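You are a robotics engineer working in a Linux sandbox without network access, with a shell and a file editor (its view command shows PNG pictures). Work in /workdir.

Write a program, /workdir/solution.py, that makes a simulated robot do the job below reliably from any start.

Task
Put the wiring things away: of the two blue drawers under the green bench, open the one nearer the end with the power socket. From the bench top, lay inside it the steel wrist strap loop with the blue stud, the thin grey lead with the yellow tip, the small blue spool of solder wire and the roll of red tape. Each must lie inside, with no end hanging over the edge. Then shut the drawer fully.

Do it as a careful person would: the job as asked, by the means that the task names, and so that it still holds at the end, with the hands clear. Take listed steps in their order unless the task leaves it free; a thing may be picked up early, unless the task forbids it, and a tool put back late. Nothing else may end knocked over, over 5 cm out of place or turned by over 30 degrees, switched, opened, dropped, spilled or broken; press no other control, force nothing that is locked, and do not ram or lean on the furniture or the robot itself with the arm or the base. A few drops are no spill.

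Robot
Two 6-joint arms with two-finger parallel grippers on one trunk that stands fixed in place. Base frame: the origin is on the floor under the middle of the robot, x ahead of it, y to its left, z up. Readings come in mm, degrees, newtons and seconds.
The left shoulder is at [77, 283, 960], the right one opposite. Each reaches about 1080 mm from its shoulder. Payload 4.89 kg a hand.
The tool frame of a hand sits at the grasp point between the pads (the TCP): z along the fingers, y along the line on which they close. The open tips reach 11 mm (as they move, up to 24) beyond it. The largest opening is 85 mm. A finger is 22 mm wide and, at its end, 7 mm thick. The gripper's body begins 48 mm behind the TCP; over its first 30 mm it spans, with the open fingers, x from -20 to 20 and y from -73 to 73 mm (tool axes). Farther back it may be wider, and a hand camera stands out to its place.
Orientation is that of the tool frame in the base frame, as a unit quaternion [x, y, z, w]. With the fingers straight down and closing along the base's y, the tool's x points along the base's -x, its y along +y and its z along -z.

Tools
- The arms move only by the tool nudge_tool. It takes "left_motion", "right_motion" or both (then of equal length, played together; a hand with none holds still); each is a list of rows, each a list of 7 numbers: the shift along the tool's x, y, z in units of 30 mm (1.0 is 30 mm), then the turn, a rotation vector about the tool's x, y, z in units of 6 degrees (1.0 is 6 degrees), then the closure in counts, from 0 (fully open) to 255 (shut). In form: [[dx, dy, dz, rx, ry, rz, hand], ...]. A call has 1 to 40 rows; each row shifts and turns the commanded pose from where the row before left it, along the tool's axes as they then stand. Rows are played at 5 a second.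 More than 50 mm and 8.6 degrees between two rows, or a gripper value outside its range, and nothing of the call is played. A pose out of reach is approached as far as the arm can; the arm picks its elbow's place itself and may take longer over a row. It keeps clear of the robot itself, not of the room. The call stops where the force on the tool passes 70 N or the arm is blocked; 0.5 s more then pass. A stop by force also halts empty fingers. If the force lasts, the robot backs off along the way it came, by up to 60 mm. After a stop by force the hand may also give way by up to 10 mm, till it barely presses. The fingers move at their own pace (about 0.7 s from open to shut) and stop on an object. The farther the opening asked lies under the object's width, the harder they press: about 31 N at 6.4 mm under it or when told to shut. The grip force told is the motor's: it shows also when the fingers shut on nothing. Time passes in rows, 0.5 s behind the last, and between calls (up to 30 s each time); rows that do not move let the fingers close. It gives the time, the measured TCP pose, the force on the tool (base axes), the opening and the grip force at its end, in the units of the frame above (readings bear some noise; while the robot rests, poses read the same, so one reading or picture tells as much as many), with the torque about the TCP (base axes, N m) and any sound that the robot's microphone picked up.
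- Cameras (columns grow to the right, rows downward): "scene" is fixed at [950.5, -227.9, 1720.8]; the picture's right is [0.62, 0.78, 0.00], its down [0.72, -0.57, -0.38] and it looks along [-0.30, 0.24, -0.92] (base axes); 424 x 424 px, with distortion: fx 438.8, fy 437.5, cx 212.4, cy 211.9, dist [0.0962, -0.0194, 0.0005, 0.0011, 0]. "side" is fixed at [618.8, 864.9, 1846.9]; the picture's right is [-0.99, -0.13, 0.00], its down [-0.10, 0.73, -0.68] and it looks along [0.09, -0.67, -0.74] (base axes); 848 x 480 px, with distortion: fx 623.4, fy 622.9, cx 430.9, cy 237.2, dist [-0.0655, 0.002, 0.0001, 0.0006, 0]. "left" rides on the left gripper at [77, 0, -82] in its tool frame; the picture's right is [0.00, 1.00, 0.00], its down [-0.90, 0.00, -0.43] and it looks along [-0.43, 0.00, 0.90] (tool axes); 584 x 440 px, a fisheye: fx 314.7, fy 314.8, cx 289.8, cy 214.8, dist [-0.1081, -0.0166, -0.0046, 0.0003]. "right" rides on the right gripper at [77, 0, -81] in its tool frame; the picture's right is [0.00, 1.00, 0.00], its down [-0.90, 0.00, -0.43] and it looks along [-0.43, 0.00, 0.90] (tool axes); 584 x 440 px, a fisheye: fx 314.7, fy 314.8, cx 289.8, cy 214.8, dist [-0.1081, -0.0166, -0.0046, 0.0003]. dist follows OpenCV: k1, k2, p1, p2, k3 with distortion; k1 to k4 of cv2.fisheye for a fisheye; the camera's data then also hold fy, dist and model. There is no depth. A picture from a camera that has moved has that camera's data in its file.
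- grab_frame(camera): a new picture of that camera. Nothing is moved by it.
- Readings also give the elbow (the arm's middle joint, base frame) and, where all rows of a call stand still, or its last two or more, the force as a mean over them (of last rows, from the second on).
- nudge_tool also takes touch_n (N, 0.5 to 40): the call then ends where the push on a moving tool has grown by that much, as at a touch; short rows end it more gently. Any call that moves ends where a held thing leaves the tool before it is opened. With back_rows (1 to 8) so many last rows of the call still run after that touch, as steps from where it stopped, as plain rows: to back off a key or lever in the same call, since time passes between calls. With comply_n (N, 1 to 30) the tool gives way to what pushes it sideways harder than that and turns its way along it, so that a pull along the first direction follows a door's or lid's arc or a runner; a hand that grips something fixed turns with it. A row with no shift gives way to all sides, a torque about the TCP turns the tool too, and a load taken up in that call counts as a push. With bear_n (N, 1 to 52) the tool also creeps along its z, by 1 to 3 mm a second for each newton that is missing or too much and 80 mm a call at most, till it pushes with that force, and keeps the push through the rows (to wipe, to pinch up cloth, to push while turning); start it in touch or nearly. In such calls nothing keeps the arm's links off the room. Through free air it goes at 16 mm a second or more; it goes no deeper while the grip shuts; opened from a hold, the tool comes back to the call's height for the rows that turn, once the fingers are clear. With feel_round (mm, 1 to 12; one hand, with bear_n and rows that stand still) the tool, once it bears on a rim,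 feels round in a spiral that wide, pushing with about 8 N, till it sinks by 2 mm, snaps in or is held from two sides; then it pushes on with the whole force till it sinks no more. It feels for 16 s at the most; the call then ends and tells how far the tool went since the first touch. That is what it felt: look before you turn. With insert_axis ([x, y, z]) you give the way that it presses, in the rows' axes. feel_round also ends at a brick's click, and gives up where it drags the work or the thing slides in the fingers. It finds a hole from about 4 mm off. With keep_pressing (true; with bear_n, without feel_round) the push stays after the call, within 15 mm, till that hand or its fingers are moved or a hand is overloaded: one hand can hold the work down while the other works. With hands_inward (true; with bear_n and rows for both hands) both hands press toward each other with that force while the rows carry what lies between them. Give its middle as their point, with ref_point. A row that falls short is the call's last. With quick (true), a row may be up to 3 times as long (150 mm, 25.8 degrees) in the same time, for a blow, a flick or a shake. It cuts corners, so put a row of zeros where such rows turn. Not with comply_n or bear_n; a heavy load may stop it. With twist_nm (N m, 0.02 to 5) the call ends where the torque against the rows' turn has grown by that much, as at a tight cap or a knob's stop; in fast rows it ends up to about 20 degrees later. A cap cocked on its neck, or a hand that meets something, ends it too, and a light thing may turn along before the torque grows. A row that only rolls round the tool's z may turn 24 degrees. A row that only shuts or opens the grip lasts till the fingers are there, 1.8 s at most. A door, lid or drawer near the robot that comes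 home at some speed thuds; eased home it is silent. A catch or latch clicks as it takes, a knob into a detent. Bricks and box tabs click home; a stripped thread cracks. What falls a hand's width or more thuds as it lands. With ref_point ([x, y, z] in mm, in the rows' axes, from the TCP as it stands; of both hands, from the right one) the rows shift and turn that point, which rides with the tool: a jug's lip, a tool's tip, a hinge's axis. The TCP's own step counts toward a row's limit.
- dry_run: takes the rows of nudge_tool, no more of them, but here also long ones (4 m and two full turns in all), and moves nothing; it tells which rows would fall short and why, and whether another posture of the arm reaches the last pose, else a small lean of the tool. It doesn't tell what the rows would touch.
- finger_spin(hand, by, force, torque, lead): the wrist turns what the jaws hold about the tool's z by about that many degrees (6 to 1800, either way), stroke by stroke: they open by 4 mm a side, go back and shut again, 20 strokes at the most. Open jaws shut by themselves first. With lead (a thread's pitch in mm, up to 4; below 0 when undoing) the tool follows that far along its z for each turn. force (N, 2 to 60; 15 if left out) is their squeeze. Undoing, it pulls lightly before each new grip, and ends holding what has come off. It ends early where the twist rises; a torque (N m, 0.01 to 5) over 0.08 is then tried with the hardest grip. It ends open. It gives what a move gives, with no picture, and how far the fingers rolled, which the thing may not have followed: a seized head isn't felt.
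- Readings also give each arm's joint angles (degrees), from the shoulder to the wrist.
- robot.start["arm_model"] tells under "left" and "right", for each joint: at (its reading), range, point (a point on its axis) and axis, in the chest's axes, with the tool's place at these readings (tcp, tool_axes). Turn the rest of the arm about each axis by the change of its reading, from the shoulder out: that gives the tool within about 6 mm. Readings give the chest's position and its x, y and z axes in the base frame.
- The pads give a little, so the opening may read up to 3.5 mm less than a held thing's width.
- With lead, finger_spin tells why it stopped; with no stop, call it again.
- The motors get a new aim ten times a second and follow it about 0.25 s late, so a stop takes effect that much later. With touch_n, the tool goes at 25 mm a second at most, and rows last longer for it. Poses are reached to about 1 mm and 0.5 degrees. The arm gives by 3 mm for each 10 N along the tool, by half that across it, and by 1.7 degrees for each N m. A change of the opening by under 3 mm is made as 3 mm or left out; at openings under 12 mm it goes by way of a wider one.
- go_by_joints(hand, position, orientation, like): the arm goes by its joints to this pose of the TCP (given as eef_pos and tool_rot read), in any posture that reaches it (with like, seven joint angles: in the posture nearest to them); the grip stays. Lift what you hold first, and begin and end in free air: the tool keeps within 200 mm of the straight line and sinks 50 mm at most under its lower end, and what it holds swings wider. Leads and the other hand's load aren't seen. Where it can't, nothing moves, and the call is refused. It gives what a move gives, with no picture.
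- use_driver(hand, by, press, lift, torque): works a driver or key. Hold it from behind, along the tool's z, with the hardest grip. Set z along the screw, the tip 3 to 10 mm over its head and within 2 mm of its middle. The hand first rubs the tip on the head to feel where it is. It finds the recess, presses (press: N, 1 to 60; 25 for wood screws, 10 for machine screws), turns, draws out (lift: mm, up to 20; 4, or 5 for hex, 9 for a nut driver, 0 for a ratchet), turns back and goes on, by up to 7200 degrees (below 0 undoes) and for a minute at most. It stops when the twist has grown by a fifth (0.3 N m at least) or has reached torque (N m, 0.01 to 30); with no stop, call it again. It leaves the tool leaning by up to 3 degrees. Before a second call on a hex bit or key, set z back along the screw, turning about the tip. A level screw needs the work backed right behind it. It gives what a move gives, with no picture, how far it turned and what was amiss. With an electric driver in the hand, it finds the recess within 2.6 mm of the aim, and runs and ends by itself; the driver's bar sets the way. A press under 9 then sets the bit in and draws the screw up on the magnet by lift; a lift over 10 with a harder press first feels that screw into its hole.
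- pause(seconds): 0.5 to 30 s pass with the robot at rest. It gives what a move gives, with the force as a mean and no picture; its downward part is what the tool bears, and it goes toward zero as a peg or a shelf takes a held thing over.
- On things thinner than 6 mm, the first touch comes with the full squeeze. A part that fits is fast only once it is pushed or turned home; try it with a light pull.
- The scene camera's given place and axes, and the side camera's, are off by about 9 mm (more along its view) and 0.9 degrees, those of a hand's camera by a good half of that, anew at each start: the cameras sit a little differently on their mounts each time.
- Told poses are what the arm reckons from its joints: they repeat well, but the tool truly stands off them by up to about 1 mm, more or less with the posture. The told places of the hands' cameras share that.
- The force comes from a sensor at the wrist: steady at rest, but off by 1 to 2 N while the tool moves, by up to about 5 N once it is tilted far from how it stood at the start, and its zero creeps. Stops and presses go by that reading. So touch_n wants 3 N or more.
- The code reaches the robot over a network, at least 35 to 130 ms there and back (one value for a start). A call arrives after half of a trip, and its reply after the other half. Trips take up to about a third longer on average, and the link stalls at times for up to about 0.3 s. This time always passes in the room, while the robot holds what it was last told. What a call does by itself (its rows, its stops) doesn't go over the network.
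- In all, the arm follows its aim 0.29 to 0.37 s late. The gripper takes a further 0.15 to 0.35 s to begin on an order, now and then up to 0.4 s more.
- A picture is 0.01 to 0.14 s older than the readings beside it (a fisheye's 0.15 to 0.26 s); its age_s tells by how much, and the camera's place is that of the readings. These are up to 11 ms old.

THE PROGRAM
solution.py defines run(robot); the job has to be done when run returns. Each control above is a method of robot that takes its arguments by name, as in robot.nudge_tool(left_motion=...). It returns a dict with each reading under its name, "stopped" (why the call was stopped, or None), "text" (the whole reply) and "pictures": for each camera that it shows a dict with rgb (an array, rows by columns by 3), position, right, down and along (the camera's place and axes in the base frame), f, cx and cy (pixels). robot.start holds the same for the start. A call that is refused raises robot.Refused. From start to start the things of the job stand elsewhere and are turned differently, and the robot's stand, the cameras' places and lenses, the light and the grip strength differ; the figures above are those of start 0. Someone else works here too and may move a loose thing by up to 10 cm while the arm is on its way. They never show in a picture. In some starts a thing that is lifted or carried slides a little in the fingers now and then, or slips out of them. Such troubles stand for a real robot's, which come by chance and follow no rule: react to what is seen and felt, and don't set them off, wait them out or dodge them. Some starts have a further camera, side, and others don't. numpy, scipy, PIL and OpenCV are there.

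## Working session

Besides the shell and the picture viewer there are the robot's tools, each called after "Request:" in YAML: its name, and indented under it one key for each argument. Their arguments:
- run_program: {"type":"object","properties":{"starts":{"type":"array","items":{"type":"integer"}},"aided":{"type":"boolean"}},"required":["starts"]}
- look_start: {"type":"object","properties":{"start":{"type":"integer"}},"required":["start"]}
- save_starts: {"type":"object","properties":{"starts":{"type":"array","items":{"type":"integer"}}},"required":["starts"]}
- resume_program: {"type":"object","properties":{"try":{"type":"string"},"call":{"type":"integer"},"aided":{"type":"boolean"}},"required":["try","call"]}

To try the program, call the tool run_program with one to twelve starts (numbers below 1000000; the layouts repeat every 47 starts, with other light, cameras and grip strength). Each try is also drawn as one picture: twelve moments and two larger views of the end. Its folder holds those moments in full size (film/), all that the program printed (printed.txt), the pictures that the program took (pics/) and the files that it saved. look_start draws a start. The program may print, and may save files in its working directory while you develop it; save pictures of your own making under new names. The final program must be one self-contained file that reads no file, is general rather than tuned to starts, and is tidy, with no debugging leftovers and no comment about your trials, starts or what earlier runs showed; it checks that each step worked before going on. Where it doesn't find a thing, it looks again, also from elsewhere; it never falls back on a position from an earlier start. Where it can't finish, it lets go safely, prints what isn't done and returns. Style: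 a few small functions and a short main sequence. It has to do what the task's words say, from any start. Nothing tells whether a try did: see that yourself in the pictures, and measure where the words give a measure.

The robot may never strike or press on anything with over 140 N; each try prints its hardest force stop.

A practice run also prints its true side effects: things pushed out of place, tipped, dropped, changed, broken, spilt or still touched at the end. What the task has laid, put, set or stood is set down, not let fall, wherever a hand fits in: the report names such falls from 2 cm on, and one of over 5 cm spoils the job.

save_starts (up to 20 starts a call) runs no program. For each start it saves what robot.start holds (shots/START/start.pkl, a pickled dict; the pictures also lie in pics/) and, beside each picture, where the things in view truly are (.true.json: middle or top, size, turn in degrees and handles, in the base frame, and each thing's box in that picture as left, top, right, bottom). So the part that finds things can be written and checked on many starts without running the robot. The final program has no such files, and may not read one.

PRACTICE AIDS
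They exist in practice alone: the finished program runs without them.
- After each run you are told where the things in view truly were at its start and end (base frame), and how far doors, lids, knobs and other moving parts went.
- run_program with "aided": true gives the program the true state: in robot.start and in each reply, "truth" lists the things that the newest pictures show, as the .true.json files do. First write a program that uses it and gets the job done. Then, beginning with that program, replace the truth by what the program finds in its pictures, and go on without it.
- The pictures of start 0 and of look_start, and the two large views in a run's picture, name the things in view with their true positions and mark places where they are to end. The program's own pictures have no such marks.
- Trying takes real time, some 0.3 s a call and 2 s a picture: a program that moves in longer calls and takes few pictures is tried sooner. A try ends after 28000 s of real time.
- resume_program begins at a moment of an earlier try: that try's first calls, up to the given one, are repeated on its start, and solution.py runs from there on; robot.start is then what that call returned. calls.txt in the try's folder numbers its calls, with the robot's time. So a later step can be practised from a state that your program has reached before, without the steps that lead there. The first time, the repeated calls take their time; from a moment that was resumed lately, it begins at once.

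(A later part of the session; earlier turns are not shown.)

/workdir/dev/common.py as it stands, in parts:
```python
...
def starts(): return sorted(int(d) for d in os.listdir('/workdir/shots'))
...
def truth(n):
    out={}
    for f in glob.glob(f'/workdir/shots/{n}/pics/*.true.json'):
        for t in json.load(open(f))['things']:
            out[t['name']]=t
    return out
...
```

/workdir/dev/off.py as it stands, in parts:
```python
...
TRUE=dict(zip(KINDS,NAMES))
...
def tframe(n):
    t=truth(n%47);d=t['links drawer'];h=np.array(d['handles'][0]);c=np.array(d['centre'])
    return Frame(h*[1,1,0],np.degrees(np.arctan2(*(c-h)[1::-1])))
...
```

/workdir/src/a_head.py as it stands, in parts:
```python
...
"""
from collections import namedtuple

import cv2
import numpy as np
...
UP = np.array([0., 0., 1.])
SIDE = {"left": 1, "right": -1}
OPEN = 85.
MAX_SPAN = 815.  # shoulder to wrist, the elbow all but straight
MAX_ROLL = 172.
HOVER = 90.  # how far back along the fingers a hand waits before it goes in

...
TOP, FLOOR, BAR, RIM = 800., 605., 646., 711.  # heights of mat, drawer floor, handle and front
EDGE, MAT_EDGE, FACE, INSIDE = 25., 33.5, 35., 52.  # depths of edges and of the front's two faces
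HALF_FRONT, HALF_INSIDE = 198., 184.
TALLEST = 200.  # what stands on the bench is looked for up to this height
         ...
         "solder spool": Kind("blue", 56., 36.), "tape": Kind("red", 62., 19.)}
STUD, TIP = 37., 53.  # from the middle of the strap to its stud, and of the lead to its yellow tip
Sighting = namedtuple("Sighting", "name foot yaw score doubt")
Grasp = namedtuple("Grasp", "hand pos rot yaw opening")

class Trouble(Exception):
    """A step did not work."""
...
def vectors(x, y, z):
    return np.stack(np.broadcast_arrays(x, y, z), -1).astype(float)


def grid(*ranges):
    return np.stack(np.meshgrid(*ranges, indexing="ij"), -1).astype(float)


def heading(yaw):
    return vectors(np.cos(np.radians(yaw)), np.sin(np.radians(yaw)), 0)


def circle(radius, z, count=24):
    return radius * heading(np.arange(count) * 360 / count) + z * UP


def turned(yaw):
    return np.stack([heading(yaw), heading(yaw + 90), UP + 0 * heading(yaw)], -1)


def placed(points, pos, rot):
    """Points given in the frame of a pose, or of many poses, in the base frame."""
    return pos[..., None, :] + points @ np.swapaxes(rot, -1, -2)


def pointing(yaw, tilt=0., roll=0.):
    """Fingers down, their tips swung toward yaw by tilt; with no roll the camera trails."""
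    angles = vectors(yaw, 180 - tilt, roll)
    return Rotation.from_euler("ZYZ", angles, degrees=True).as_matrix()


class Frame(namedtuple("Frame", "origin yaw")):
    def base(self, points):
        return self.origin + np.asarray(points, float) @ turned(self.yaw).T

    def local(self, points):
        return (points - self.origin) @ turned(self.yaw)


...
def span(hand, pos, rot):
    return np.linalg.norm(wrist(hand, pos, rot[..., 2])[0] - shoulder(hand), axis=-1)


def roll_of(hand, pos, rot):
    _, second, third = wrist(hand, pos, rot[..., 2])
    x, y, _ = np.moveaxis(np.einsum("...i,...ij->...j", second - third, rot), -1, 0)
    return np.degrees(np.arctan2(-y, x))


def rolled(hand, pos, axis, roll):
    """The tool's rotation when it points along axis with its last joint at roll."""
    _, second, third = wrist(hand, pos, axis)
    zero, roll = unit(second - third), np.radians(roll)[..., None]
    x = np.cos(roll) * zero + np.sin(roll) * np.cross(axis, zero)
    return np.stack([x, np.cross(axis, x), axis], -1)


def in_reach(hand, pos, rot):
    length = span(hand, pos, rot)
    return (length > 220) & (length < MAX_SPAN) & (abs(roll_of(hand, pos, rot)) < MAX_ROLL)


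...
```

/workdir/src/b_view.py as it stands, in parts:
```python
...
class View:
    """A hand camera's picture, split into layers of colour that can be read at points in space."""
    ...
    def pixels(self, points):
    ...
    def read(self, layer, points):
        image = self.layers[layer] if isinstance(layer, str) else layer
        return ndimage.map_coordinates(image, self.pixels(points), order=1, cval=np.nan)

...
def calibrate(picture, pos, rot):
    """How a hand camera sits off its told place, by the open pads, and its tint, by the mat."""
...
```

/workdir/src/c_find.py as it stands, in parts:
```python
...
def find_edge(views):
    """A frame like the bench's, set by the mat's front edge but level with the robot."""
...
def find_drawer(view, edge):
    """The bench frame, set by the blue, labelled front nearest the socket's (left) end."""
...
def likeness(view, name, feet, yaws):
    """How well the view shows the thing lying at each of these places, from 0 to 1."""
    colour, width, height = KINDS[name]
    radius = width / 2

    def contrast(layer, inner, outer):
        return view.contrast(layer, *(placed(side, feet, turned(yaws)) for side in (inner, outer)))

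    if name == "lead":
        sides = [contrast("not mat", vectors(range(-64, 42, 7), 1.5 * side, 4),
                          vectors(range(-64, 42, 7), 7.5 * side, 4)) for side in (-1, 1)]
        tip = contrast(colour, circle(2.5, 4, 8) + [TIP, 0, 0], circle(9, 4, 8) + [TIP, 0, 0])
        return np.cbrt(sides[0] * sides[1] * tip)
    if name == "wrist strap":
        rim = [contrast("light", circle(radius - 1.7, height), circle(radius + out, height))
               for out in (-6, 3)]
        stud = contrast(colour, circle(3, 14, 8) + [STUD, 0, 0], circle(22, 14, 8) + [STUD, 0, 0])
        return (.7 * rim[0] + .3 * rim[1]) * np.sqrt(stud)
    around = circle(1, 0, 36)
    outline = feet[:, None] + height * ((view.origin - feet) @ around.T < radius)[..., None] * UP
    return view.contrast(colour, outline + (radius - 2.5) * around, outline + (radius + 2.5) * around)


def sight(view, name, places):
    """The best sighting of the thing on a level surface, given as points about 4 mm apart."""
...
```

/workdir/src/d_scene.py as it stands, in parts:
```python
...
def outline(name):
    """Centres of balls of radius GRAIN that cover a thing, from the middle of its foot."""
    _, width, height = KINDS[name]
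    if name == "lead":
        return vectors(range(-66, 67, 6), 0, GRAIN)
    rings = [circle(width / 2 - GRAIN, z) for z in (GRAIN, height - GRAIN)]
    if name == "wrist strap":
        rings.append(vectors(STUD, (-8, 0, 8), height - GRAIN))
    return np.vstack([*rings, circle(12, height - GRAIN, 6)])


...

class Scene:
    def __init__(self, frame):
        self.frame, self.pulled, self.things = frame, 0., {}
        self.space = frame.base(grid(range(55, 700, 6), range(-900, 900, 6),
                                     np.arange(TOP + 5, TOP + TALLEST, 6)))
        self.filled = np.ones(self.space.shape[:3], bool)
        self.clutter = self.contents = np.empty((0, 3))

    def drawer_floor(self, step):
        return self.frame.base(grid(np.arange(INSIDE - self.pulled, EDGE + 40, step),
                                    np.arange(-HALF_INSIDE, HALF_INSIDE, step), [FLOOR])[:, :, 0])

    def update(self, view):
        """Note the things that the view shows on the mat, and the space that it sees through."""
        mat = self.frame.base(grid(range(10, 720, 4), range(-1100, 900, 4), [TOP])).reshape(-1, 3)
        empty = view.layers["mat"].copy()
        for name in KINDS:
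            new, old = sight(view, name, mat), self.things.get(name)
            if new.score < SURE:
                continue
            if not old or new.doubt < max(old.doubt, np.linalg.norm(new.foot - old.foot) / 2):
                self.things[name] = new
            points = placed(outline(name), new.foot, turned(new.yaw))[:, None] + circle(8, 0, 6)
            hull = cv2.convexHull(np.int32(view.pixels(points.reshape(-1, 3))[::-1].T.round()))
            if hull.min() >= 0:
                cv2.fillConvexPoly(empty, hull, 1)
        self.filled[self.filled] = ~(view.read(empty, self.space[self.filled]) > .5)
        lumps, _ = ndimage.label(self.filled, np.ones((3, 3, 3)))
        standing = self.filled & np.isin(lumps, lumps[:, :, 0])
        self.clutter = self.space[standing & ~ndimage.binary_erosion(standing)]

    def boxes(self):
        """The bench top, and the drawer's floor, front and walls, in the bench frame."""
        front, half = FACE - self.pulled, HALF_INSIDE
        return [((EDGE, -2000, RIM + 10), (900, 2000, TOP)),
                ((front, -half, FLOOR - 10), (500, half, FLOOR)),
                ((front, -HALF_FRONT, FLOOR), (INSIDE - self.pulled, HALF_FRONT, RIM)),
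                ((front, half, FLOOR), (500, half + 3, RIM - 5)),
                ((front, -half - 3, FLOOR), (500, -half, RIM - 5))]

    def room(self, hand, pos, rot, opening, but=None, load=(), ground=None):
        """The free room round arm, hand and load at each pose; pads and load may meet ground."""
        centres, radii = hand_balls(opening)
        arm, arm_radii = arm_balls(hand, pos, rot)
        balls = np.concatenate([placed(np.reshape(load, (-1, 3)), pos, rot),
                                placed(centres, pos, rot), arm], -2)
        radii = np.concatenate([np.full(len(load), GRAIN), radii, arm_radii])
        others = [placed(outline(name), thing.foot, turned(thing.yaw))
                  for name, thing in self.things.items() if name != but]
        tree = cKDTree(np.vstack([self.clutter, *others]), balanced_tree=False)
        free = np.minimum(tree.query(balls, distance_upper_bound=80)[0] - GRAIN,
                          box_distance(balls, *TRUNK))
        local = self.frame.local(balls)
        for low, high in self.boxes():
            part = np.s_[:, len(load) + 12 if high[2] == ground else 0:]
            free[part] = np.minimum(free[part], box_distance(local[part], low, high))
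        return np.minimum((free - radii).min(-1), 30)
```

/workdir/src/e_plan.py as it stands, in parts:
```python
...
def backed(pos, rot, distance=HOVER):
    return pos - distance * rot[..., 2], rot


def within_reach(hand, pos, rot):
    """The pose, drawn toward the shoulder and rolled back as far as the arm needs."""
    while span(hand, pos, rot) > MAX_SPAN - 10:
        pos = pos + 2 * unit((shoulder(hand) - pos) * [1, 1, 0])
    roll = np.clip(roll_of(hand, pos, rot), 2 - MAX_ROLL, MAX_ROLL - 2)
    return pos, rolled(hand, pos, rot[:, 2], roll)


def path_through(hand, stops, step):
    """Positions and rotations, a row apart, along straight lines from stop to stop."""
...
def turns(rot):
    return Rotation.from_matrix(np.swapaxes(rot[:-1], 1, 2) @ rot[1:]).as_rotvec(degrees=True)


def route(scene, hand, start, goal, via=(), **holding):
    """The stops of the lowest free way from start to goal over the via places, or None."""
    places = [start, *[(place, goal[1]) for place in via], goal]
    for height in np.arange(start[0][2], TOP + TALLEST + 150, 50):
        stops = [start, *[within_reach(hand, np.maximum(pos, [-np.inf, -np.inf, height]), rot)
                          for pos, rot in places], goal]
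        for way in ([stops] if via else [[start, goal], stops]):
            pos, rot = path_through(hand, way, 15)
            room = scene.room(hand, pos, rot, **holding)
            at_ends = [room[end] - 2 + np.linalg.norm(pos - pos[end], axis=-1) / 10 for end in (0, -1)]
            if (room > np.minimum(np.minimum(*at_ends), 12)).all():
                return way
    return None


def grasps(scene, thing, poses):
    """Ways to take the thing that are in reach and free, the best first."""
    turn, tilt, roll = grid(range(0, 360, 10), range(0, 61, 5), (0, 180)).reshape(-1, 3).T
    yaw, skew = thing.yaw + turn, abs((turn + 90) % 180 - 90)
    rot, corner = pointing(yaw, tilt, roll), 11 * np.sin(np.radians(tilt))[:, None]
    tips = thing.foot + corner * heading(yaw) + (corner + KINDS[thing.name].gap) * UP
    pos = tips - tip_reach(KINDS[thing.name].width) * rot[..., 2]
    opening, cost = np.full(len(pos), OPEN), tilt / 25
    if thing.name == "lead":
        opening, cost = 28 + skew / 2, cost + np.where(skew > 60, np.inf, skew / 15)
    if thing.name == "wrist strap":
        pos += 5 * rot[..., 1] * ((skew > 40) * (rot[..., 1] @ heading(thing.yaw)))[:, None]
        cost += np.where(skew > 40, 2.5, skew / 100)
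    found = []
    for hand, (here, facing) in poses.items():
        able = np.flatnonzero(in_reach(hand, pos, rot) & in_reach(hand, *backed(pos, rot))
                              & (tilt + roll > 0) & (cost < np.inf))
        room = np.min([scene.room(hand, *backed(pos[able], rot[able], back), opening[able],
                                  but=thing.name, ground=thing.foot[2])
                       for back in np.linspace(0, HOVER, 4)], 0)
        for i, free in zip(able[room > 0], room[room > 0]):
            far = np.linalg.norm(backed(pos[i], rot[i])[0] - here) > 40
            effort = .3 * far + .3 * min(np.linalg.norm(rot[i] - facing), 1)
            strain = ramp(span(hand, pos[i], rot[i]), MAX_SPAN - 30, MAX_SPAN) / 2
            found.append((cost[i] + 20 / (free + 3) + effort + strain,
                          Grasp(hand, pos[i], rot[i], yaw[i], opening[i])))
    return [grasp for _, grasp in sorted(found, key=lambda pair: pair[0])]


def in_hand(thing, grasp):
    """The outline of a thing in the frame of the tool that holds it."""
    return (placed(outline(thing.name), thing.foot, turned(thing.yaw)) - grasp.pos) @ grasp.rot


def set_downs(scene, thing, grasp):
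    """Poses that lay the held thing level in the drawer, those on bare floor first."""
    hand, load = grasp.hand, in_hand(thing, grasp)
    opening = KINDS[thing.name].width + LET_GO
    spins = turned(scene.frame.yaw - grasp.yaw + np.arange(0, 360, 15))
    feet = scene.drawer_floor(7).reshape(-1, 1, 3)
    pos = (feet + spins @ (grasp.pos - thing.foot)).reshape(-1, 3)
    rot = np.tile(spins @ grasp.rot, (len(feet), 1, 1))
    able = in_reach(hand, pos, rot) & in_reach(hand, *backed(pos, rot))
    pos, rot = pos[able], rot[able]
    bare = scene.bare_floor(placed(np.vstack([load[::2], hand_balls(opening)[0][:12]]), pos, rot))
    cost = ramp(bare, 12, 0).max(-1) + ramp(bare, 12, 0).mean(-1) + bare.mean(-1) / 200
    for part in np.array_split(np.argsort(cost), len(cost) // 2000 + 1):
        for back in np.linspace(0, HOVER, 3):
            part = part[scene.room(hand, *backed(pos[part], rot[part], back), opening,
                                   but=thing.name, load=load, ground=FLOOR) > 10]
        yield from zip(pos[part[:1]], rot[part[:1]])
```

```bash
cd /workdir && python - <<'E'
s=open('src/a_head.py').read()
s=s.replace('"hand pos rot yaw opening"','"hand poses yaw opening"')
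s=s.replace('from collections import namedtuple\n','from collections import namedtuple\nfrom itertools import islice, product\n')
a=s.index('Kind = ');b=s.index('STUD, TIP')
s=s[:a]+'''Hold = namedtuple("Hold", "depth height tilt width opening")
BY_HANDLE, BY_FRONT = Hold(0., BAR, 25., 12., 30.), Hold((FACE + INSIDE) / 2, RIM - 6, 0., 17., 50.)

Kind = namedtuple("Kind", "colour width height gap")  # gap: from the mat up to the gripping pads
KINDS = {"wrist strap": Kind("blue", 64., 16., 2.5), "lead": Kind("yellow", 7., 7., 1.),
         "solder spool": Kind("blue", 56., 36., 3.), "tape": Kind("red", 62., 19., 2.5)}
GRAIN = 4.
SURE = .7
'''+s[b:]
s=s.replace("HOVER = 90.","TRUNK = (-300, -570, 700), (210, 570, 815)  # corners of a box round the robot's table\nLET_GO = 12.  # how much wider than a thing the fingers open to leave it\nHOVER = 90.")
open('src/a_head.py','w').write(s)

s=open('src/d_scene.py').read()
a=s.index('class Scene');b=s.index('    def boxes')
s=s[:a]+'''class Scene:
    """The bench frame, the drawer's travel, the things seen, and the space not seen to be empty."""

    def __init__(self, frame):
        self.frame, self.pulled, self.things, self.bare = frame, 0., {}, None
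        self.space = frame.base(grid(range(55, 700, 6), range(-900, 900, 6),
                                     np.arange(TOP + 5, TOP + TALLEST, 6)))
        self.filled = np.ones(self.space.shape[:3], bool)
        self.clutter = np.empty((0, 3))

    def stowed(self, name):
        return name in self.things and self.things[name].foot[2] == FLOOR

    def note(self, new):
        """Keep a sighting that is sure or bears out the last one, unless that was a better one."""
        old = self.things.get(new.name)
        moved = np.linalg.norm(new.foot - old.foot) if old and new.score else np.inf
        believed = new.score > (SURE / 2 if moved < 12 else SURE)
        if believed and (not old or new.doubt < max(1.3 * old.doubt, moved / 2)):
            self.things[new.name] = new
        return believed

    def see_mat(self, view):
        """Note the space that the view sees through and the things on the mat; name these."""
        mat = self.frame.base(grid(range(10, 720, 4), range(-1100, 900, 4), [TOP]))
        seen = [new for new in (sight(view, name, mat) for name in KINDS) if self.note(new)]
        empty = view.layers["mat"].copy()
        for thing in seen:
            points = placed(outline(thing.name), thing.foot + circle(8, 0, 6), turned(thing.yaw))
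            hull = cv2.convexHull(np.int32(view.pixels(points.reshape(-1, 3))[::-1].T.round()))
            if thing.score > SURE and hull.min() >= 0:
                cv2.fillConvexPoly(empty, hull, 1)
        self.filled[self.filled] = ~(view.read(empty, self.space[self.filled]) > .5)
        lumps, _ = ndimage.label(self.filled, np.ones((3, 3, 3)))
        standing = self.filled & np.isin(lumps, lumps[:, :, 0])
        self.clutter = self.space[standing & ~ndimage.binary_erosion(standing)]
        return [thing.name for thing in seen]

    def see_drawer(self, view):
        """Note where the drawer's floor is bare and the things on it; name these."""
        floor = self.drawer_floor(3)
        light = np.nan_to_num(view.read("light", floor + 5 * UP))
        covered = abs(light - ndimage.median_filter(light, 31)) > .45
        self.bare = 3 * ndimage.distance_transform_edt(~covered & (view.read("red", floor) < .5))
        return [name for name in KINDS if self.note(sight(view, name, floor))]

    def drawer_floor(self, step):
        return self.frame.base(grid(np.arange(INSIDE - self.pulled, EDGE + 40, step),
                                    np.arange(-HALF_INSIDE, HALF_INSIDE, step), [FLOOR])[:, :, 0])

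    def bare_floor(self, points):
        """How far the drawer's floor is bare all round under each point."""
        cells = (self.frame.local(points)[..., :2] - [INSIDE - self.pulled, -HALF_INSIDE]) / 3
        return ndimage.map_coordinates(self.bare, np.moveaxis(cells, -1, 0), order=1)

'''+s[b:]
open('src/d_scene.py','w').write(s)

s=open('src/e_plan.py').read()
s=s.replace("Grasp(hand, pos[i], rot[i], yaw[i], opening[i])","Grasp(hand, approach(pos[i], rot[i]), yaw[i], opening[i])")
s=s.replace("def within_reach",'''def approach(pos, rot):
    return [backed(pos, rot), (pos, rot)]


def within_reach''')
s=s.replace("if (room > np.minimum(np","if room[-1] > 0 and (room > np.minimum(np")
s=s.replace('''    return (placed(outline(thing.name), thing.foot, turned(thing.yaw)) - grasp.pos) @ grasp.rot''','''    pos, rot = grasp.poses[1]
    return (placed(outline(thing.name), thing.foot, turned(thing.yaw)) - pos) @ rot''')
s=s.replace('''    hand, load = grasp.hand, in_hand(thing, grasp)
''','''    hand, (pos, rot), load = grasp.hand, grasp.poses[1], in_hand(thing, grasp)
''').replace("(grasp.pos - thing.foot)","(pos - thing.foot)").replace("spins @ grasp.rot","spins @ rot")
s=s.replace("        yield from zip(pos[part[:1]], rot[part[:1]])\n","        if len(part):\n            yield hand, approach(pos[part[0]], rot[part[0]])\n")
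open('src/e_plan.py','w').write(s)
E
cat > src/f_move.py <<'E'


# ---------------------------------------------------------------- moving

class Body:
    """The robot with its newest readings."""

    def __init__(self, robot):
        self.robot, self.now = robot, robot.start
        self.closure = dict.fromkeys(SIDE, 0.)
        self.cameras = {hand: calibrate(robot.start["pictures"][hand], *self.pose(hand))
                        for hand in SIDE}

    def pose(self, hand):
        return (np.array(self.now[f"{hand}_eef_pos"]),
                Rotation.from_quat(self.now[f"{hand}_tool_rot"]).as_matrix())

    def width(self, hand):
        return self.now[f"{hand}_width"]

    def holds(self, hand):
        return self.closure[hand] == 255 and self.width(hand) > 2

    def view(self, hand, reply):
        return View(reply["pictures"][hand], *self.cameras[hand])

    def look(self, hand):
        self.grip(hand, OPEN)
        self.now = self.robot.pause(seconds=.5)
        return self.view(hand, self.robot.grab_frame(camera=hand))

    def rows(self, hand, stops, step):
        pos, rot = path_through(hand, [self.pose(hand), *stops], step)
        shifts = np.einsum("ni,nij->nj", np.diff(pos, axis=0), rot[:-1])
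        return np.c_[shifts / 30, turns(rot) / 6, np.full(len(shifts), self.closure[hand])].tolist()

    def play(self, hand, rows, **options):
        """Play the rows; tell why they were stopped, if they were."""
        for first in range(0, len(rows), 40):
            self.now = self.robot.nudge_tool(**{f"{hand}_motion": rows[first:first + 40]}, **options)
            if self.now["stopped"]:
                break
        return self.now["stopped"]

    def can_travel(self, hand, stops):
        pos, rot = path_through(hand, [self.pose(hand), *stops], 40)
        some = np.unique(np.linspace(0, len(pos) - 1, 41).round().astype(int))
        rows = rows_along(pos[some], rot[some], self.closure[hand])
        return "fall short" not in self.robot.dry_run(**{f"{hand}_motion": rows})["text"]

    def move(self, hand, stops, step, **options):
        path = path_through(hand, [self.pose(hand), *stops], step)
        return self.play(hand, rows_along(*path, self.closure[hand]), **options)

    def travel(self, hand, stops):
        stopped = self.move(hand, stops + stops[-1:], 25 if self.holds(hand) else 42)
        if stopped or np.linalg.norm(self.pose(hand)[0] - stops[-1][0]) > 25:
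            raise Trouble(f"the {hand} hand did not arrive: {stopped or 'out of reach'}")

    def shift(self, hand, way, step, **options):
        pos, rot = self.pose(hand)
        return self.move(hand, [(pos + way, rot)], step, **options)

    def withdraw(self, hand):
        self.move(hand, [backed(*self.pose(hand))], 15)

    def grip(self, hand, opening):
        closure = 3. * round(OPEN - min(opening, OPEN))
        if closure != self.closure[hand]:
            self.closure[hand] = closure
            self.play(hand, [[0, 0, 0, 0, 0, 0, closure]])


def rows_along(pos, rot, closure):
    shifts = np.einsum("ni,nij->nj", np.diff(pos, axis=0), rot[:-1])
    return np.c_[shifts / 30, turns(rot) / 6, np.full(len(shifts), closure)].tolist()


def park(body, scene, hand):
    place, here = np.array([350., 680. * SIDE[hand], 1090.]), body.pose(hand)
    if np.linalg.norm(place - here[0]) > 30:
        goal = place, rolled(hand, place, -UP, np.clip(roll_of(hand, *here), -90, 90))
        body.travel(hand, route(scene, hand, here, goal, opening=body.width(hand)) or [goal])


def go(body, scene, options, via=(), **holding):
    """Find the first option (hand, poses, ...) that can be done in full; go to its first pose."""
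    for option in islice(options, 40):
        hand, poses = option[:2]
        stops = all(in_reach(hand, *pose) for pose in poses) and route(
            scene, hand, body.pose(hand), poses[0], via, opening=body.width(hand), **holding)
        if stops:
            park(body, scene, "left" if hand == "right" else "right")
            if body.can_travel(hand, stops + poses[1:]):
                body.travel(hand, stops)
                return option
    raise Trouble("no free way within reach")


def look_from(body, scene, place, tilt, roll):
    """A view from as near that place as a hand's camera gets."""
    rot = pointing(scene.frame.yaw, tilt, roll)
    pose = place - rot @ CAMERA, rot
    hands = sorted(SIDE, key=lambda hand: np.linalg.norm(body.pose(hand)[0] - place)
                   + 20 * max(span(hand, *pose), MAX_SPAN - 100))
    hand, _ = go(body, scene, [(hand, [within_reach(hand, *pose)]) for hand in hands])
    return body.look(hand)
E
python - <<'E'
s=open('/workdir/src/f_move.py').read()
a=s.index('    def rows(self');b=s.index('    def play')
open('/workdir/src/f_move.py','w').write(s[:a]+s[b:])
s=open('/workdir/src/a_head.py').read()
s=s.replace("TRUNK =","CAMERA = np.array([77., 0., -82.])  # in the tool frame\nTRUNK =")
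open('/workdir/src/a_head.py','w').write(s)
E
cat > src/g_job.py <<'E'


# ---------------------------------------------------------------- the job

def look_over_bench(body, scene, shift=0):
    """Views across the mat from its edge, and down on its middle, from left to right."""
    middle = scene.frame.local(np.zeros(3))[1] + shift
    for index, along in enumerate((390, 130, -130, -390)):
        for depth, tilt in ((-30, 45), (350, 25))[::(-1) ** index]:
            yield look_from(body, scene, scene.frame.base([depth, middle + along, 1160]), tilt, 180)


def look_down_on(body, scene, foot):
    scene.see_mat(look_from(body, scene, vectors(*foot[:2], 1160), 25, 180))


def look_inside(body, scene):
    place = scene.frame.base([INSIDE - scene.pulled + 80, 0, 960])
    return scene.see_drawer(look_from(body, scene, place, 0, 0))


def survey(body):
    """Find the bench, what lies on it, and the drawer."""
    views = [body.view(hand, body.robot.start) for hand in SIDE]
    edge = find_edge(views)
    if not edge:
        raise Trouble("the bench is not in sight")
    scene = Scene(edge)
    for view in views:
        scene.see_mat(view)
    for view in look_over_bench(body, scene):
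        scene.see_mat(view)
        views.append(view)
    edge = find_edge(views)
    for along in (180, 400, -50):
        frame = find_drawer(look_from(body, scene, edge.base([-225, along, 1080]), 0, 0), edge)
        if frame:
            scene.frame = frame
            return scene
    raise Trouble("the drawer is not in sight")


def drawer_holds(scene, hold, goals):
    for goal, hand, roll in product(goals, SIDE, (90, -90)):
        rot = pointing(scene.frame.yaw, hold.tilt, roll * SIDE[hand])
        start, end = (backed(scene.frame.base([hold.depth - pulled, 0, hold.height]), rot, 8)
                      for pulled in (scene.pulled, goal))
        yield hand, [*approach(*start), end, backed(*end)], goal


def slide_drawer(body, scene, hold, *goals):
    """Slide the drawer to the first of these travels that an arm can reach; 0 presses it home."""
    hand, poses, goal = go(body, scene, drawer_holds(scene, hold, goals))
    inward = heading(scene.frame.yaw)
    body.grip(hand, hold.opening)
    body.travel(hand, [backed(*poses[1], 40)])
    if not body.move(hand, poses[1:2], 5, touch_n=10):
        body.grip(hand, 0)
    pressed = False
    if abs(body.width(hand) - hold.width) < 4:
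        way = scene.pulled - max(goal, 8)
        stopped = body.shift(hand, way * inward, 15, comply_n=8)
        lag = way - (body.pose(hand)[0] - poses[1][0]) @ inward
        if not goal:
            pressed = body.shift(hand, 36 * inward, 1, touch_n=15)
        elif not stopped:
            body.shift(hand, -np.clip(lag, -15, 15) * inward, 5)
        scene.pulled -= (body.pose(hand)[0] - poses[1][0]) @ inward
    body.grip(hand, hold.opening)
    body.withdraw(hand)
    if not (abs(scene.pulled - goal) < 25 if goal else pressed and scene.pulled < 7):
        raise Trouble(f"the drawer stands {scene.pulled:.0f} mm out, not {goal} mm")


def locate(body, scene, name):
    views = (view for shift in (0, 130) for view in look_over_bench(body, scene, shift))
    while name not in scene.things:
        view = next(views, None)
        if not view:
            raise Trouble("it is not in sight")
        scene.see_mat(view)
    return scene.things[name]


def line_up(body, scene, name):
    """Bring a hand over the thing, till its own camera shows the thing lying as expected."""
    for _ in range(6):
        thing = locate(body, scene, name)
        options = grasps(scene, thing, {hand: body.pose(hand) for hand in SIDE})
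        grasp = go(body, scene, (one for one in options[:40] if any(set_downs(scene, thing, one))))
        if name not in scene.see_mat(body.look(grasp.hand)):
            del scene.things[name]
            look_down_on(body, scene, thing.foot)
        elif abs(in_hand(scene.things[name], grasp) - in_hand(thing, grasp)).max() < 3:
            pos, rot = grasp.poses[1]
            seen = scene.things.pop(name)
            return seen, grasp._replace(poses=approach(pos + seen.foot - thing.foot, rot))
    raise Trouble("it does not lie where it was seen")


def pick_up(body, thing, grasp):
    hand, (pos, rot), kind = grasp.hand, grasp.poses[1], KINDS[thing.name]
    body.grip(hand, grasp.opening)
    body.travel(hand, [backed(pos, rot, 65)])
    if not body.move(hand, [(pos, rot)] * 2, 5, touch_n=6) or body.pose(hand)[0][2] < pos[2] + 3:
        body.grip(hand, 0)
    if not -7 < body.width(hand) - kind.width < 12:
        body.grip(hand, grasp.opening)
    body.move(hand, [backed(pos, rot, 45 / -rot[2, 2])], 12)
    if not body.holds(hand):
        raise Trouble("the fingers did not get hold of it")


def set_down(body, hand, pose):
    """Lower the held thing till it touches, let go of it there and withdraw."""
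    pos, rot = pose
    body.travel(hand, [(pos + 25 * UP, rot)])
    for push in (4, 8):
        body.move(hand, [(pos - 5 * UP, rot)], 3, touch_n=push)
        if body.pose(hand)[0][2] < pos[2] + 14:
            break
    body.grip(hand, body.width(hand) + LET_GO)
    body.withdraw(hand)


def put_away(body, scene, name):
    thing, grasp = line_up(body, scene, name)
    hand, load = grasp.hand, in_hand(thing, grasp)
    brink = scene.frame.base([EDGE + 55, np.clip(scene.frame.local(thing.foot)[1], -90, 90), 0])
    try:
        pick_up(body, thing, grasp)
        _, poses = go(body, scene, set_downs(scene, thing, grasp), [brink], load=load)
        set_down(body, hand, poses[1])
    except Trouble:
        if body.holds(hand):
            go(body, scene, [grasp], load=load)
            set_down(body, hand, grasp.poses[1])
        look_down_on(body, scene, body.pose(hand)[0])
        raise
    finally:
        look_inside(body, scene)


def run(robot):
    body = Body(robot)
    scene = survey(body)
    slide_drawer(body, scene, BY_HANDLE, 150, 135)
    slide_drawer(body, scene, BY_FRONT, 340, 310, 280, 250)
    look_inside(body, scene)
    for name in KINDS:
        for _ in range(3):
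            try:
                put_away(body, scene, name)
                break
            except Trouble as trouble:
                print(f"{name}: {trouble}")
    slide_drawer(body, scene, BY_FRONT, 125)
    slide_drawer(body, scene, BY_HANDLE, 0)
    for hand in SIDE:
        park(body, scene, hand)
E
sed -i 's/colour, width, height = KINDS/colour, width, height, _ = KINDS/' src/c_find.py; sed -i 's/_, width, height = KINDS/_, width, height, _ = KINDS/' src/d_scene.py
cat > dev/plan.py <<'E'
from off import *
import copy
def base_scene():
    f='/tmp/scene.pkl'
    if not os.path.exists(f):
        F=tframe(10);sc=Scene(F)
        for v in views('/workdir/data/006_start10'):sc.see_mat(v)
        C=F.local(sc.clutter)
        sc=Scene(tframe(0));sc.pulled=312.9;sc.see_drawer(view('/workdir/data/007_start0/pics/027_left.png'))
        C=C[~((C[:,1]>150)&(C[:,0]<330)&((C[:,2]>845)|(C[:,1]<240)))]
        pickle.dump((C,sc.bare),open(f,'wb'))
    return pickle.load(open(f,'rb'))
def scene_for(n):
    C,bare=base_scene();F=tframe(n);sc=Scene.__new__(Scene);sc.frame=F;sc.pulled=312.9;sc.clutter=F.base(C);sc.bare=bare;sc.things={}
    t=truth(n)
    for name in KINDS:
        T=t.get(TRUE[name])
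        if T is None:continue
        c=np.array(T['centre'])-5*(name=='wrist strap')*heading(T['yaw']);c[2]=TOP
        sc.things[name]=Sighting(name,c,T['yaw'] if name in('lead','wrist strap') else 0.,1,3)
    return sc
def parked(): return {h:(np.array([350.,680*SIDE[h],1090]),pointing(0)) for h in SIDE}
tilt=lambda R:np.degrees(np.arccos(-R[2,2]))
if __name__=='__main__':
  for n in (map(int,sys.argv[1:]) if sys.argv[1:] else starts()):
    sc=scene_for(n);out=[];t0=time.time()
    for name in list(sc.things):
        th=sc.things[name];G=grasps(sc,th,parked());res=f'{name[:4]} NONE of {len(G)}'
        for k,g in enumerate(G[:40]):
            s=next(set_downs(sc,th,g),None)
            if s:
                p,R=g.poses[1];q,Q=s[1][1];foot=q+Q@R.T@(th.foot-p);load=in_hand(th,g)
                room=sc.room(g.hand,p[None],R[None],g.opening,but=name,ground=TOP)[0]
                r1=route(sc,g.hand,parked()[g.hand],g.poses[0],opening=85)
                del sc.things[name]
                brink=sc.frame.base([EDGE+55,np.clip(sc.frame.local(th.foot)[1],-90,90),0])
                r2=route(sc,g.hand,backed(p,R,45/-R[2,2]),s[1][0],[brink],opening=KINDS[name].width,load=load)
                res='%s#%d %s t%2.0f sk%2.0f rm%2.0f %s h%3s(%3.0f,%4.0f)b%2.0f'%(name[:2],k,g.hand[0],tilt(R),abs((g.yaw-th.yaw+90)%180-90)*(name[0] in'wl'),room,'' if r1 else 'NOROUTE','%.0f'%(r2[2][0][2]-p[2]) if r2 else 'NOROUTE',*(sc.frame.local(foot)[:2]+[sc.pulled,0]),sc.bare_floor(placed(load,q,Q)).min())
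                foot[2]=FLOOR;e=Q@R.T@heading(th.yaw);sc.things[name]=th._replace(foot=foot,yaw=np.degrees(np.arctan2(e[1],e[0])));break
        out.append(res)
    print('%2d'%n,' | '.join(out),'%.0fs'%(time.time()-t0),flush=True)
E
cd dev && timeout 570 python plan.py
```

```text
 0 wr#0 l t30 sk 0 rm30  h 45(255, 124)b13 | le#0 r t 0 sk60 rm12  h 95(220,-100)b13 | so#0 r t 0 sk 0 rm30  h 45(129, 110)b16 | ta#0 l t 0 sk 0 rm30  h 45(150,-135)b14 2s
 1 wr#0 l t25 sk 0 rm27  h 45(255, 124)b13 | le#0 l t 0 sk 0 rm30  h 45(171, -72)b13 | so#0 l t20 sk 0 rm30  h 45(115, 110)b14 | ta#0 l t 0 sk 0 rm30  h 45(255,-142)b 0 2s
 2 wr#0 r t35 sk 0 rm30  h 45(206,-128)b20 | le#0 r t 0 sk 0 rm30  h 45(262,  89)b13 | so#0 r t 5 sk 0 rm30  h 45(129, 110)b16 | ta#0 l tnan sk 0 rm30  h 45(178, -58)b 7 2s
 3 wr#0 r t35 sk30 rm22  h 95(248, 131)b14 | le#0 r t 0 sk 0 rm30  h 45(171, -72)b13 | so#0 r t15 sk 0 rm30  h 45(115, 110)b14 | ta#0 l t 0 sk 0 rm30  h 45(262,  54)b 1 2s
 4 wr#0 l t 0 sk20 rm24  h 45(199,-100)b11 | le#0 l t 0 sk 0 rm30  h 45(262,  89)b13 | so#0 l t45 sk 0 rm30  h 45(304, 131)b18 | ta#0 l t 0 sk 0 rm20  h 45(122, 117)b 9 2s
 5 wr#0 r t 0 sk 0 rm30  h 95(192,-100)b14 | le#0 r t 0 sk 0 rm30  h 95(262,  89)b13 | so#0 r t 0 sk 0 rm30  h 45(129, 110)b16 | ta#0 l tnan sk 0 rm30  h 45(178,  -9)b 0 2s
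 6 wr#0 l t 0 sk 0 rm30  h 45(192,-100)b14 | le#0 r t10 sk 0 rm10  hNOROUTE(283,  96)b14 | so#0 r t 0 sk 0 rm30  h 45(129, 110)b16 | ta#0 l t 0 sk 0 rm30  h 45(178,  -9)b 0 2s
 7 wr#0 l tnan sk 0 rm30  h 45(192,-100)b14 | le#0 l t 0 sk 0 rm30  h 45(262,  89)b13 | so#0 r t10 sk 0 rm30  h 45(129, 110)b16 | ta#0 l t10 sk 0 rm30  h 45(262,-142)b 0 2s
 8 wr#0 r t30 sk40 rm30  h 95(262, 117)b15 | le#0 r t 0 sk 0 rm30  h 95(171, -72)b13 | so#0 l t 0 sk 0 rm30  h 45(129, 110)b16 | ta#0 l t 0 sk 0 rm30  h 45(255,-142)b 0 2s
 9 wr#0 l t 0 sk 0 rm30  h 45(192,-100)b14 | le#0 r t 0 sk 0 rm30  h 45(262,  89)b13 | so#0 r t 0 sk 0 rm30  h 45(129, 110)b16 | ta#0 l t 0 sk 0 rm30  h 45(178,  -9)b 0 2s
10 wr#0 l t 0 sk 0 rm30  h 45(192,-100)b14 | le#0 r t 5 sk 0 rm30  h 45(262, 103)b12 | so#0 r t35 sk 0 rm25  h 45(297,-142)b14 | ta#0 l t 0 sk 0 rm30  h 45(122, 117)b 9 2s
11 wr#0 l t 0 sk 0 rm30  h 45(192,-100)b14 | le#0 r t 0 sk 0 rm30  h 45(262,  89)b13 | so#0 r t 0 sk 0 rm30  h 45(129, 110)b16 | ta#0 l t 0 sk 0 rm30  h 45(178,  -9)b 0 2s
12 wr#0 l t 0 sk 0 rm30  h 95(192,-100)b14 | le#0 l t15 sk 0 rm30  hNOROUTE(290,  96)b15 | so#0 l t 0 sk 0 rm30  h 45(129, 110)b16 | ta#0 l t 0 sk 0 rm30  h 45(178,  -2)b 0 2s
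13 wr#0 l t 0 sk 0 rm30  h 45(192,-100)b14 | le#0 r t 0 sk 0 rm30  h 45(262,  89)b13 | so#0 r t 0 sk 0 rm30  h 45(129, 110)b16 | ta#0 l t 0 sk 0 rm30  h 45(178,  -9)b 0 2s
14 wr#0 r t 0 sk 0 rm30  h 45(192,-100)b14 | le#0 r t30 sk 0 rm30  h 95(283,  96)b14 | so#0 r t 0 sk 0 rm30  h 45(129, 110)b16 | ta#0 l t 0 sk 0 rm30  h 45(178,  -9)b 0 2s
15 wr#0 r t40 sk10 rm29  h 95(199,-100)b11 | le#0 l t 0 sk 0 rm30  h 45(262,  89)b13 | so#0 l t 5 sk 0 rm30  h 45(129, 110)b16 | ta#0 l t 0 sk 0 rm30  h 45(178,  -9)b 0 2s
16 wr#0 r t 0 sk 0 rm30  h 95(192,-100)b14 | le#0 r t 0 sk 0 rm30  h 95(262,  75)b10 | so#0 l t 0 sk 0 rm28  h 45(122, 117)b13 | ta#0 l t 0 sk 0 rm30  h 45(178,  -9)b 0 2s
17 wr#0 l t20 sk20 rm30  h 45(150,-135)b13 | le#0 l t 0 sk 0 rm30  h 95(213, -93)b13 | so#0 l t 0 sk 0 rm30  h 45(129, 110)b16 | ta#0 l t 0 sk 0 rm30  h 45(262, 117)b15 2s
18 wr#0 l t20 sk 0 rm30  h 45(255, 124)b13 | le#0 r t 0 sk 0 rm30  h 95(171, -72)b13 | so#0 l t 0 sk 0 rm30  h 45(129, 110)b16 | ta#0 l t 0 sk 0 rm25  h 45(255,-142)b 0 2s
19 wr#0 r t35 sk40 rm24  h 95(199,-100)b11 | le#0 r t 0 sk 0 rm30  h 45(262,  89)b13 | so#0 r t 5 sk 0 rm30  h 45(129, 110)b16 | ta#0 l t 0 sk 0 rm30  h 45(178,  -9)b 0 2s
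20 wr#0 r t40 sk20 rm30  h 95(248, 131)b14 | le#0 r t 0 sk 0 rm30  h 45(171, -72)b13 | so#0 l t 0 sk 0 rm30  h 45(129, 110)b16 | ta#0 l t15 sk 0 rm30  h 45(136,-135)b11 2s
21 wr#0 l t 0 sk 0 rm30  h 45(192,-100)b14 | le#0 r t 0 sk 0 rm30  h 45(262,  89)b13 | so#0 r t 5 sk 0 rm30  h 45(129, 110)b16 | ta#0 l t 0 sk 0 rm28  h 45(178,  -9)b 0 2s
22 wr#0 r t 0 sk 0 rm30  h 45(192,-100)b14 | le#0 r t 0 sk 0 rm30  h 45(262,  89)b13 | so#0 l t25 sk 0 rm30  h 45(122, 110)b18 | ta#0 l t 0 sk 0 rm30  h 45(178,  -9)b 0 2s
23 wr#0 l t 0 sk 0 rm30  h 45(192,-100)b14 | le#0 r t 0 sk 0 rm30  h 45(262,  89)b13 | so#0 r t35 sk 0 rm30  h 45(297,-142)b14 | ta#0 l t 0 sk 0 rm30  h 45(122, 117)b 9 2s
24 wr#0 r t15 sk 0 rm30  h 45(150,-135)b13 | le#0 r t45 sk60 rm29  h 95(290,-135)b15 | so#0 l t 0 sk 0 rm30  h 45(129, 110)b16 | ta#0 l t 0 sk 0 rm30  h 45(262, 117)b15 2s
25 wr#0 r t 0 sk 0 rm30  h 45(269, 117)b11 | le#0 r t 0 sk 0 rm30  h 45(129,  89)b 9 | so#0 r t 0 sk 0 rm30  h195(255,  33)b 0 | ta#0 r t 0 sk 0 rm30  h 45(178,  -2)b 0 2s
26 wr#0 l t 0 sk 0 rm30  h 45(192,-100)b14 | le#0 r t 0 sk 0 rm30  h 45(262,  89)b13 | so#0 r t15 sk 0 rm30  h 45(115, 110)b14 | ta#0 l t 0 sk 0 rm30  h 45(178,  -9)b 0 3s
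27 wr#0 r t 0 sk 0 rm30  h 45(192,-100)b14 | le#0 l t 0 sk 0 rm30  h 45(262,  89)b13 | so#0 l t45 sk 0 rm30  h 45(304, 131)b18 | ta#0 l t 0 sk 0 rm30  h 45(122, 117)b 9 2s
28 wr#0 r t 0 sk 0 rm20  h 45(192,-100)b14 | le#0 r t 0 sk 0 rm30  h 45(262,  89)b13 | so#0 r t40 sk 0 rm15  h 45(297,-142)b14 | ta#0 r t 0 sk 0 rm30  h 45(122, 117)b 9 2s
29 wr#0 l t 0 sk 0 rm30  h 45(192,-100)b14 | le#0 r t 0 sk 0 rm30  h 45(262,  89)b13 | so#0 l t30 sk 0 rm30  h 45(122, 110)b18 | ta#0 l t 0 sk 0 rm30  h 45(178,  -9)b 0 2s
30 wr#0 r t50 sk40 rm 6  h 45(192,-114)b27 | le#0 r t 0 sk 0 rm30  h 45(262,  89)b13 | so#0 r t30 sk 0 rm28  h 45(122, 110)b18 | ta#0 l t 0 sk 0 rm30  h 45(178, -16)b 0 2s
31 wr#0 r t 0 sk 0 rm30  h 45(192,-100)b14 | le#0 r t 0 sk 0 rm30  h 45(262,  89)b13 | so#0 l t 0 sk 0 rm30  h 45(129, 110)b16 | ta#0 l t 0 sk 0 rm30  h 45(178,  -9)b 0 2s
32 wr#0 r t 0 sk 0 rm30  h 45(192,-100)b14 | le#0 r t 0 sk 0 rm30  h 45(262,  89)b13 | so#0 r t 0 sk 0 rm30  h 45(129, 110)b16 | ta#0 l t 0 sk 0 rm27  h 45(178,  -9)b 0 2s
33 wr#0 l t 0 sk 0 rm30  h 45(192,-100)b14 | le#0 r t 0 sk 0 rm30  h 95(262,  89)b13 | so#0 l t 0 sk 0 rm30  h 45(129, 110)b16 | ta#0 l t 0 sk 0 rm24  h 45(178,  -9)b 0 2s
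34 wr#0 r t40 sk80 rm30  h 45(157,-135)b14 | le#0 r t 0 sk 0 rm30  h 45(213, -93)b13 | so#0 l t40 sk 0 rm30  h 45(129, 124)b13 | ta#0 l t 0 sk 0 rm30  h 45(262, 117)b15 2s
35 wr#0 r t15 sk40 rm29  h 95(150,-135)b12 | le#0 l t 0 sk 0 rm30  h 45(213, -93)b13 | so#0 r t 0 sk 0 rm30  h 45(129, 110)b16 | ta#0 l t 0 sk 0 rm30  h 45(262, 117)b15 2s
36 wr#0 r t30 sk20 rm28  h 45(248, 131)b12 | le#0 r tnan sk 0 rm30  h 45(171, -72)b13 | so#0 r t 0 sk 0 rm30  h 45(129, 110)b16 | ta#0 r t 0 sk 0 rm30  h 45(262,  54)b 1 2s
37 wr#0 r t40 sk10 rm30  h 45(199,-100)b11 | le#0 r t 0 sk 0 rm30  h 45(262,  89)b13 | so#0 r t 0 sk 0 rm30  h 45(129, 110)b16 | ta#0 l t 0 sk 0 rm30  h 45(178,  -9)b 0 2s
38 wr#0 r t 0 sk 0 rm30  h 45(192,-100)b14 | le#0 r t 0 sk 0 rm30  h 45(262,  89)b13 | so#0 r t 5 sk 0 rm30  h195(129, 110)b16 | ta#0 r t 0 sk 0 rm30  h 45(178,  -9)b 0 3s
39 wr#0 r t 0 sk 0 rm30  h 45(192,-100)b14 | le#0 r t 0 sk 0 rm30  h 45(262,  89)b13 | so#0 r t30 sk 0 rm30  h 45(122, 110)b17 | ta#0 r t10 sk 0 rm30  h 45(262,-142)b 0 2s
40 wr#0 l t 0 sk 0 rm30  h 45(192,-100)b14 | le#0 l t 0 sk 0 rm30  h 45(262,  89)b13 | so#0 r t 0 sk 0 rm30  h 45(129, 110)b16 | ta#0 l t 0 sk 0 rm30  h 45(178,  -9)b 0 2s
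41 wr#0 r t 0 sk 0 rm26  h 45(192,-100)b14 | le#0 r t 0 sk 0 rm30  h 45(262,  89)b13 | so#0 r t20 sk 0 rm29  h 45(115, 110)b14 | ta#0 r t 0 sk 0 rm30  h 45(178,  -9)b 0 2s
42 wr#0 r t 0 sk 0 rm30  h 45(192,-100)b14 | le#0 r t 0 sk 0 rm30  h 45(262,  89)b13 | so#0 r t45 sk 0 rm26  h 45(297,-142)b14 | ta#0 l t 0 sk 0 rm30  h 45(122, 117)b 9 2s
43 wr#0 l t 0 sk 0 rm30  h 45(192,-100)b14 | le#0 r t 0 sk 0 rm30  h 45(262,  89)b13 | so#0 r t25 sk 0 rm30  h 45(122, 110)b17 | ta#0 l t 0 sk 0 rm30  h 45(178,  -9)b 0 2s
44 wr#0 l t 0 sk 0 rm30  h 45(192,-100)b14 | le#0 r t15 sk 0 rm 9  h 95(269, 103)b12 | so#0 l t 0 sk 0 rm30  h 45(129, 110)b16 | ta#0 l t 0 sk 0 rm27  h 45(220, 138)b 8 2s
45 wr#0 r t 0 sk 0 rm30  h 45(192,-100)b14 | le#0 r t 0 sk 0 rm30  h 45(262,  89)b13 | so#0 r t 0 sk 0 rm30  h 45(129, 110)b16 | ta#0 l t 0 sk 0 rm30  h 45(178,  -9)b 0 2s
46 wr#0 r t45 sk40 rm23  h 45(199,-100)b11 | le#0 r t 0 sk 0 rm30  h 45(262,  89)b13 | so#0 r t 5 sk 0 rm30  h 45(129, 110)b16 | ta#0 l t 0 sk 0 rm30  h 45(178, -23)b 0 2s/workdir/dev/plan.py:23: RuntimeWarning: invalid value encountered in arccos
  tilt=lambda R:np.degrees(np.arccos(-R[2,2]))
```

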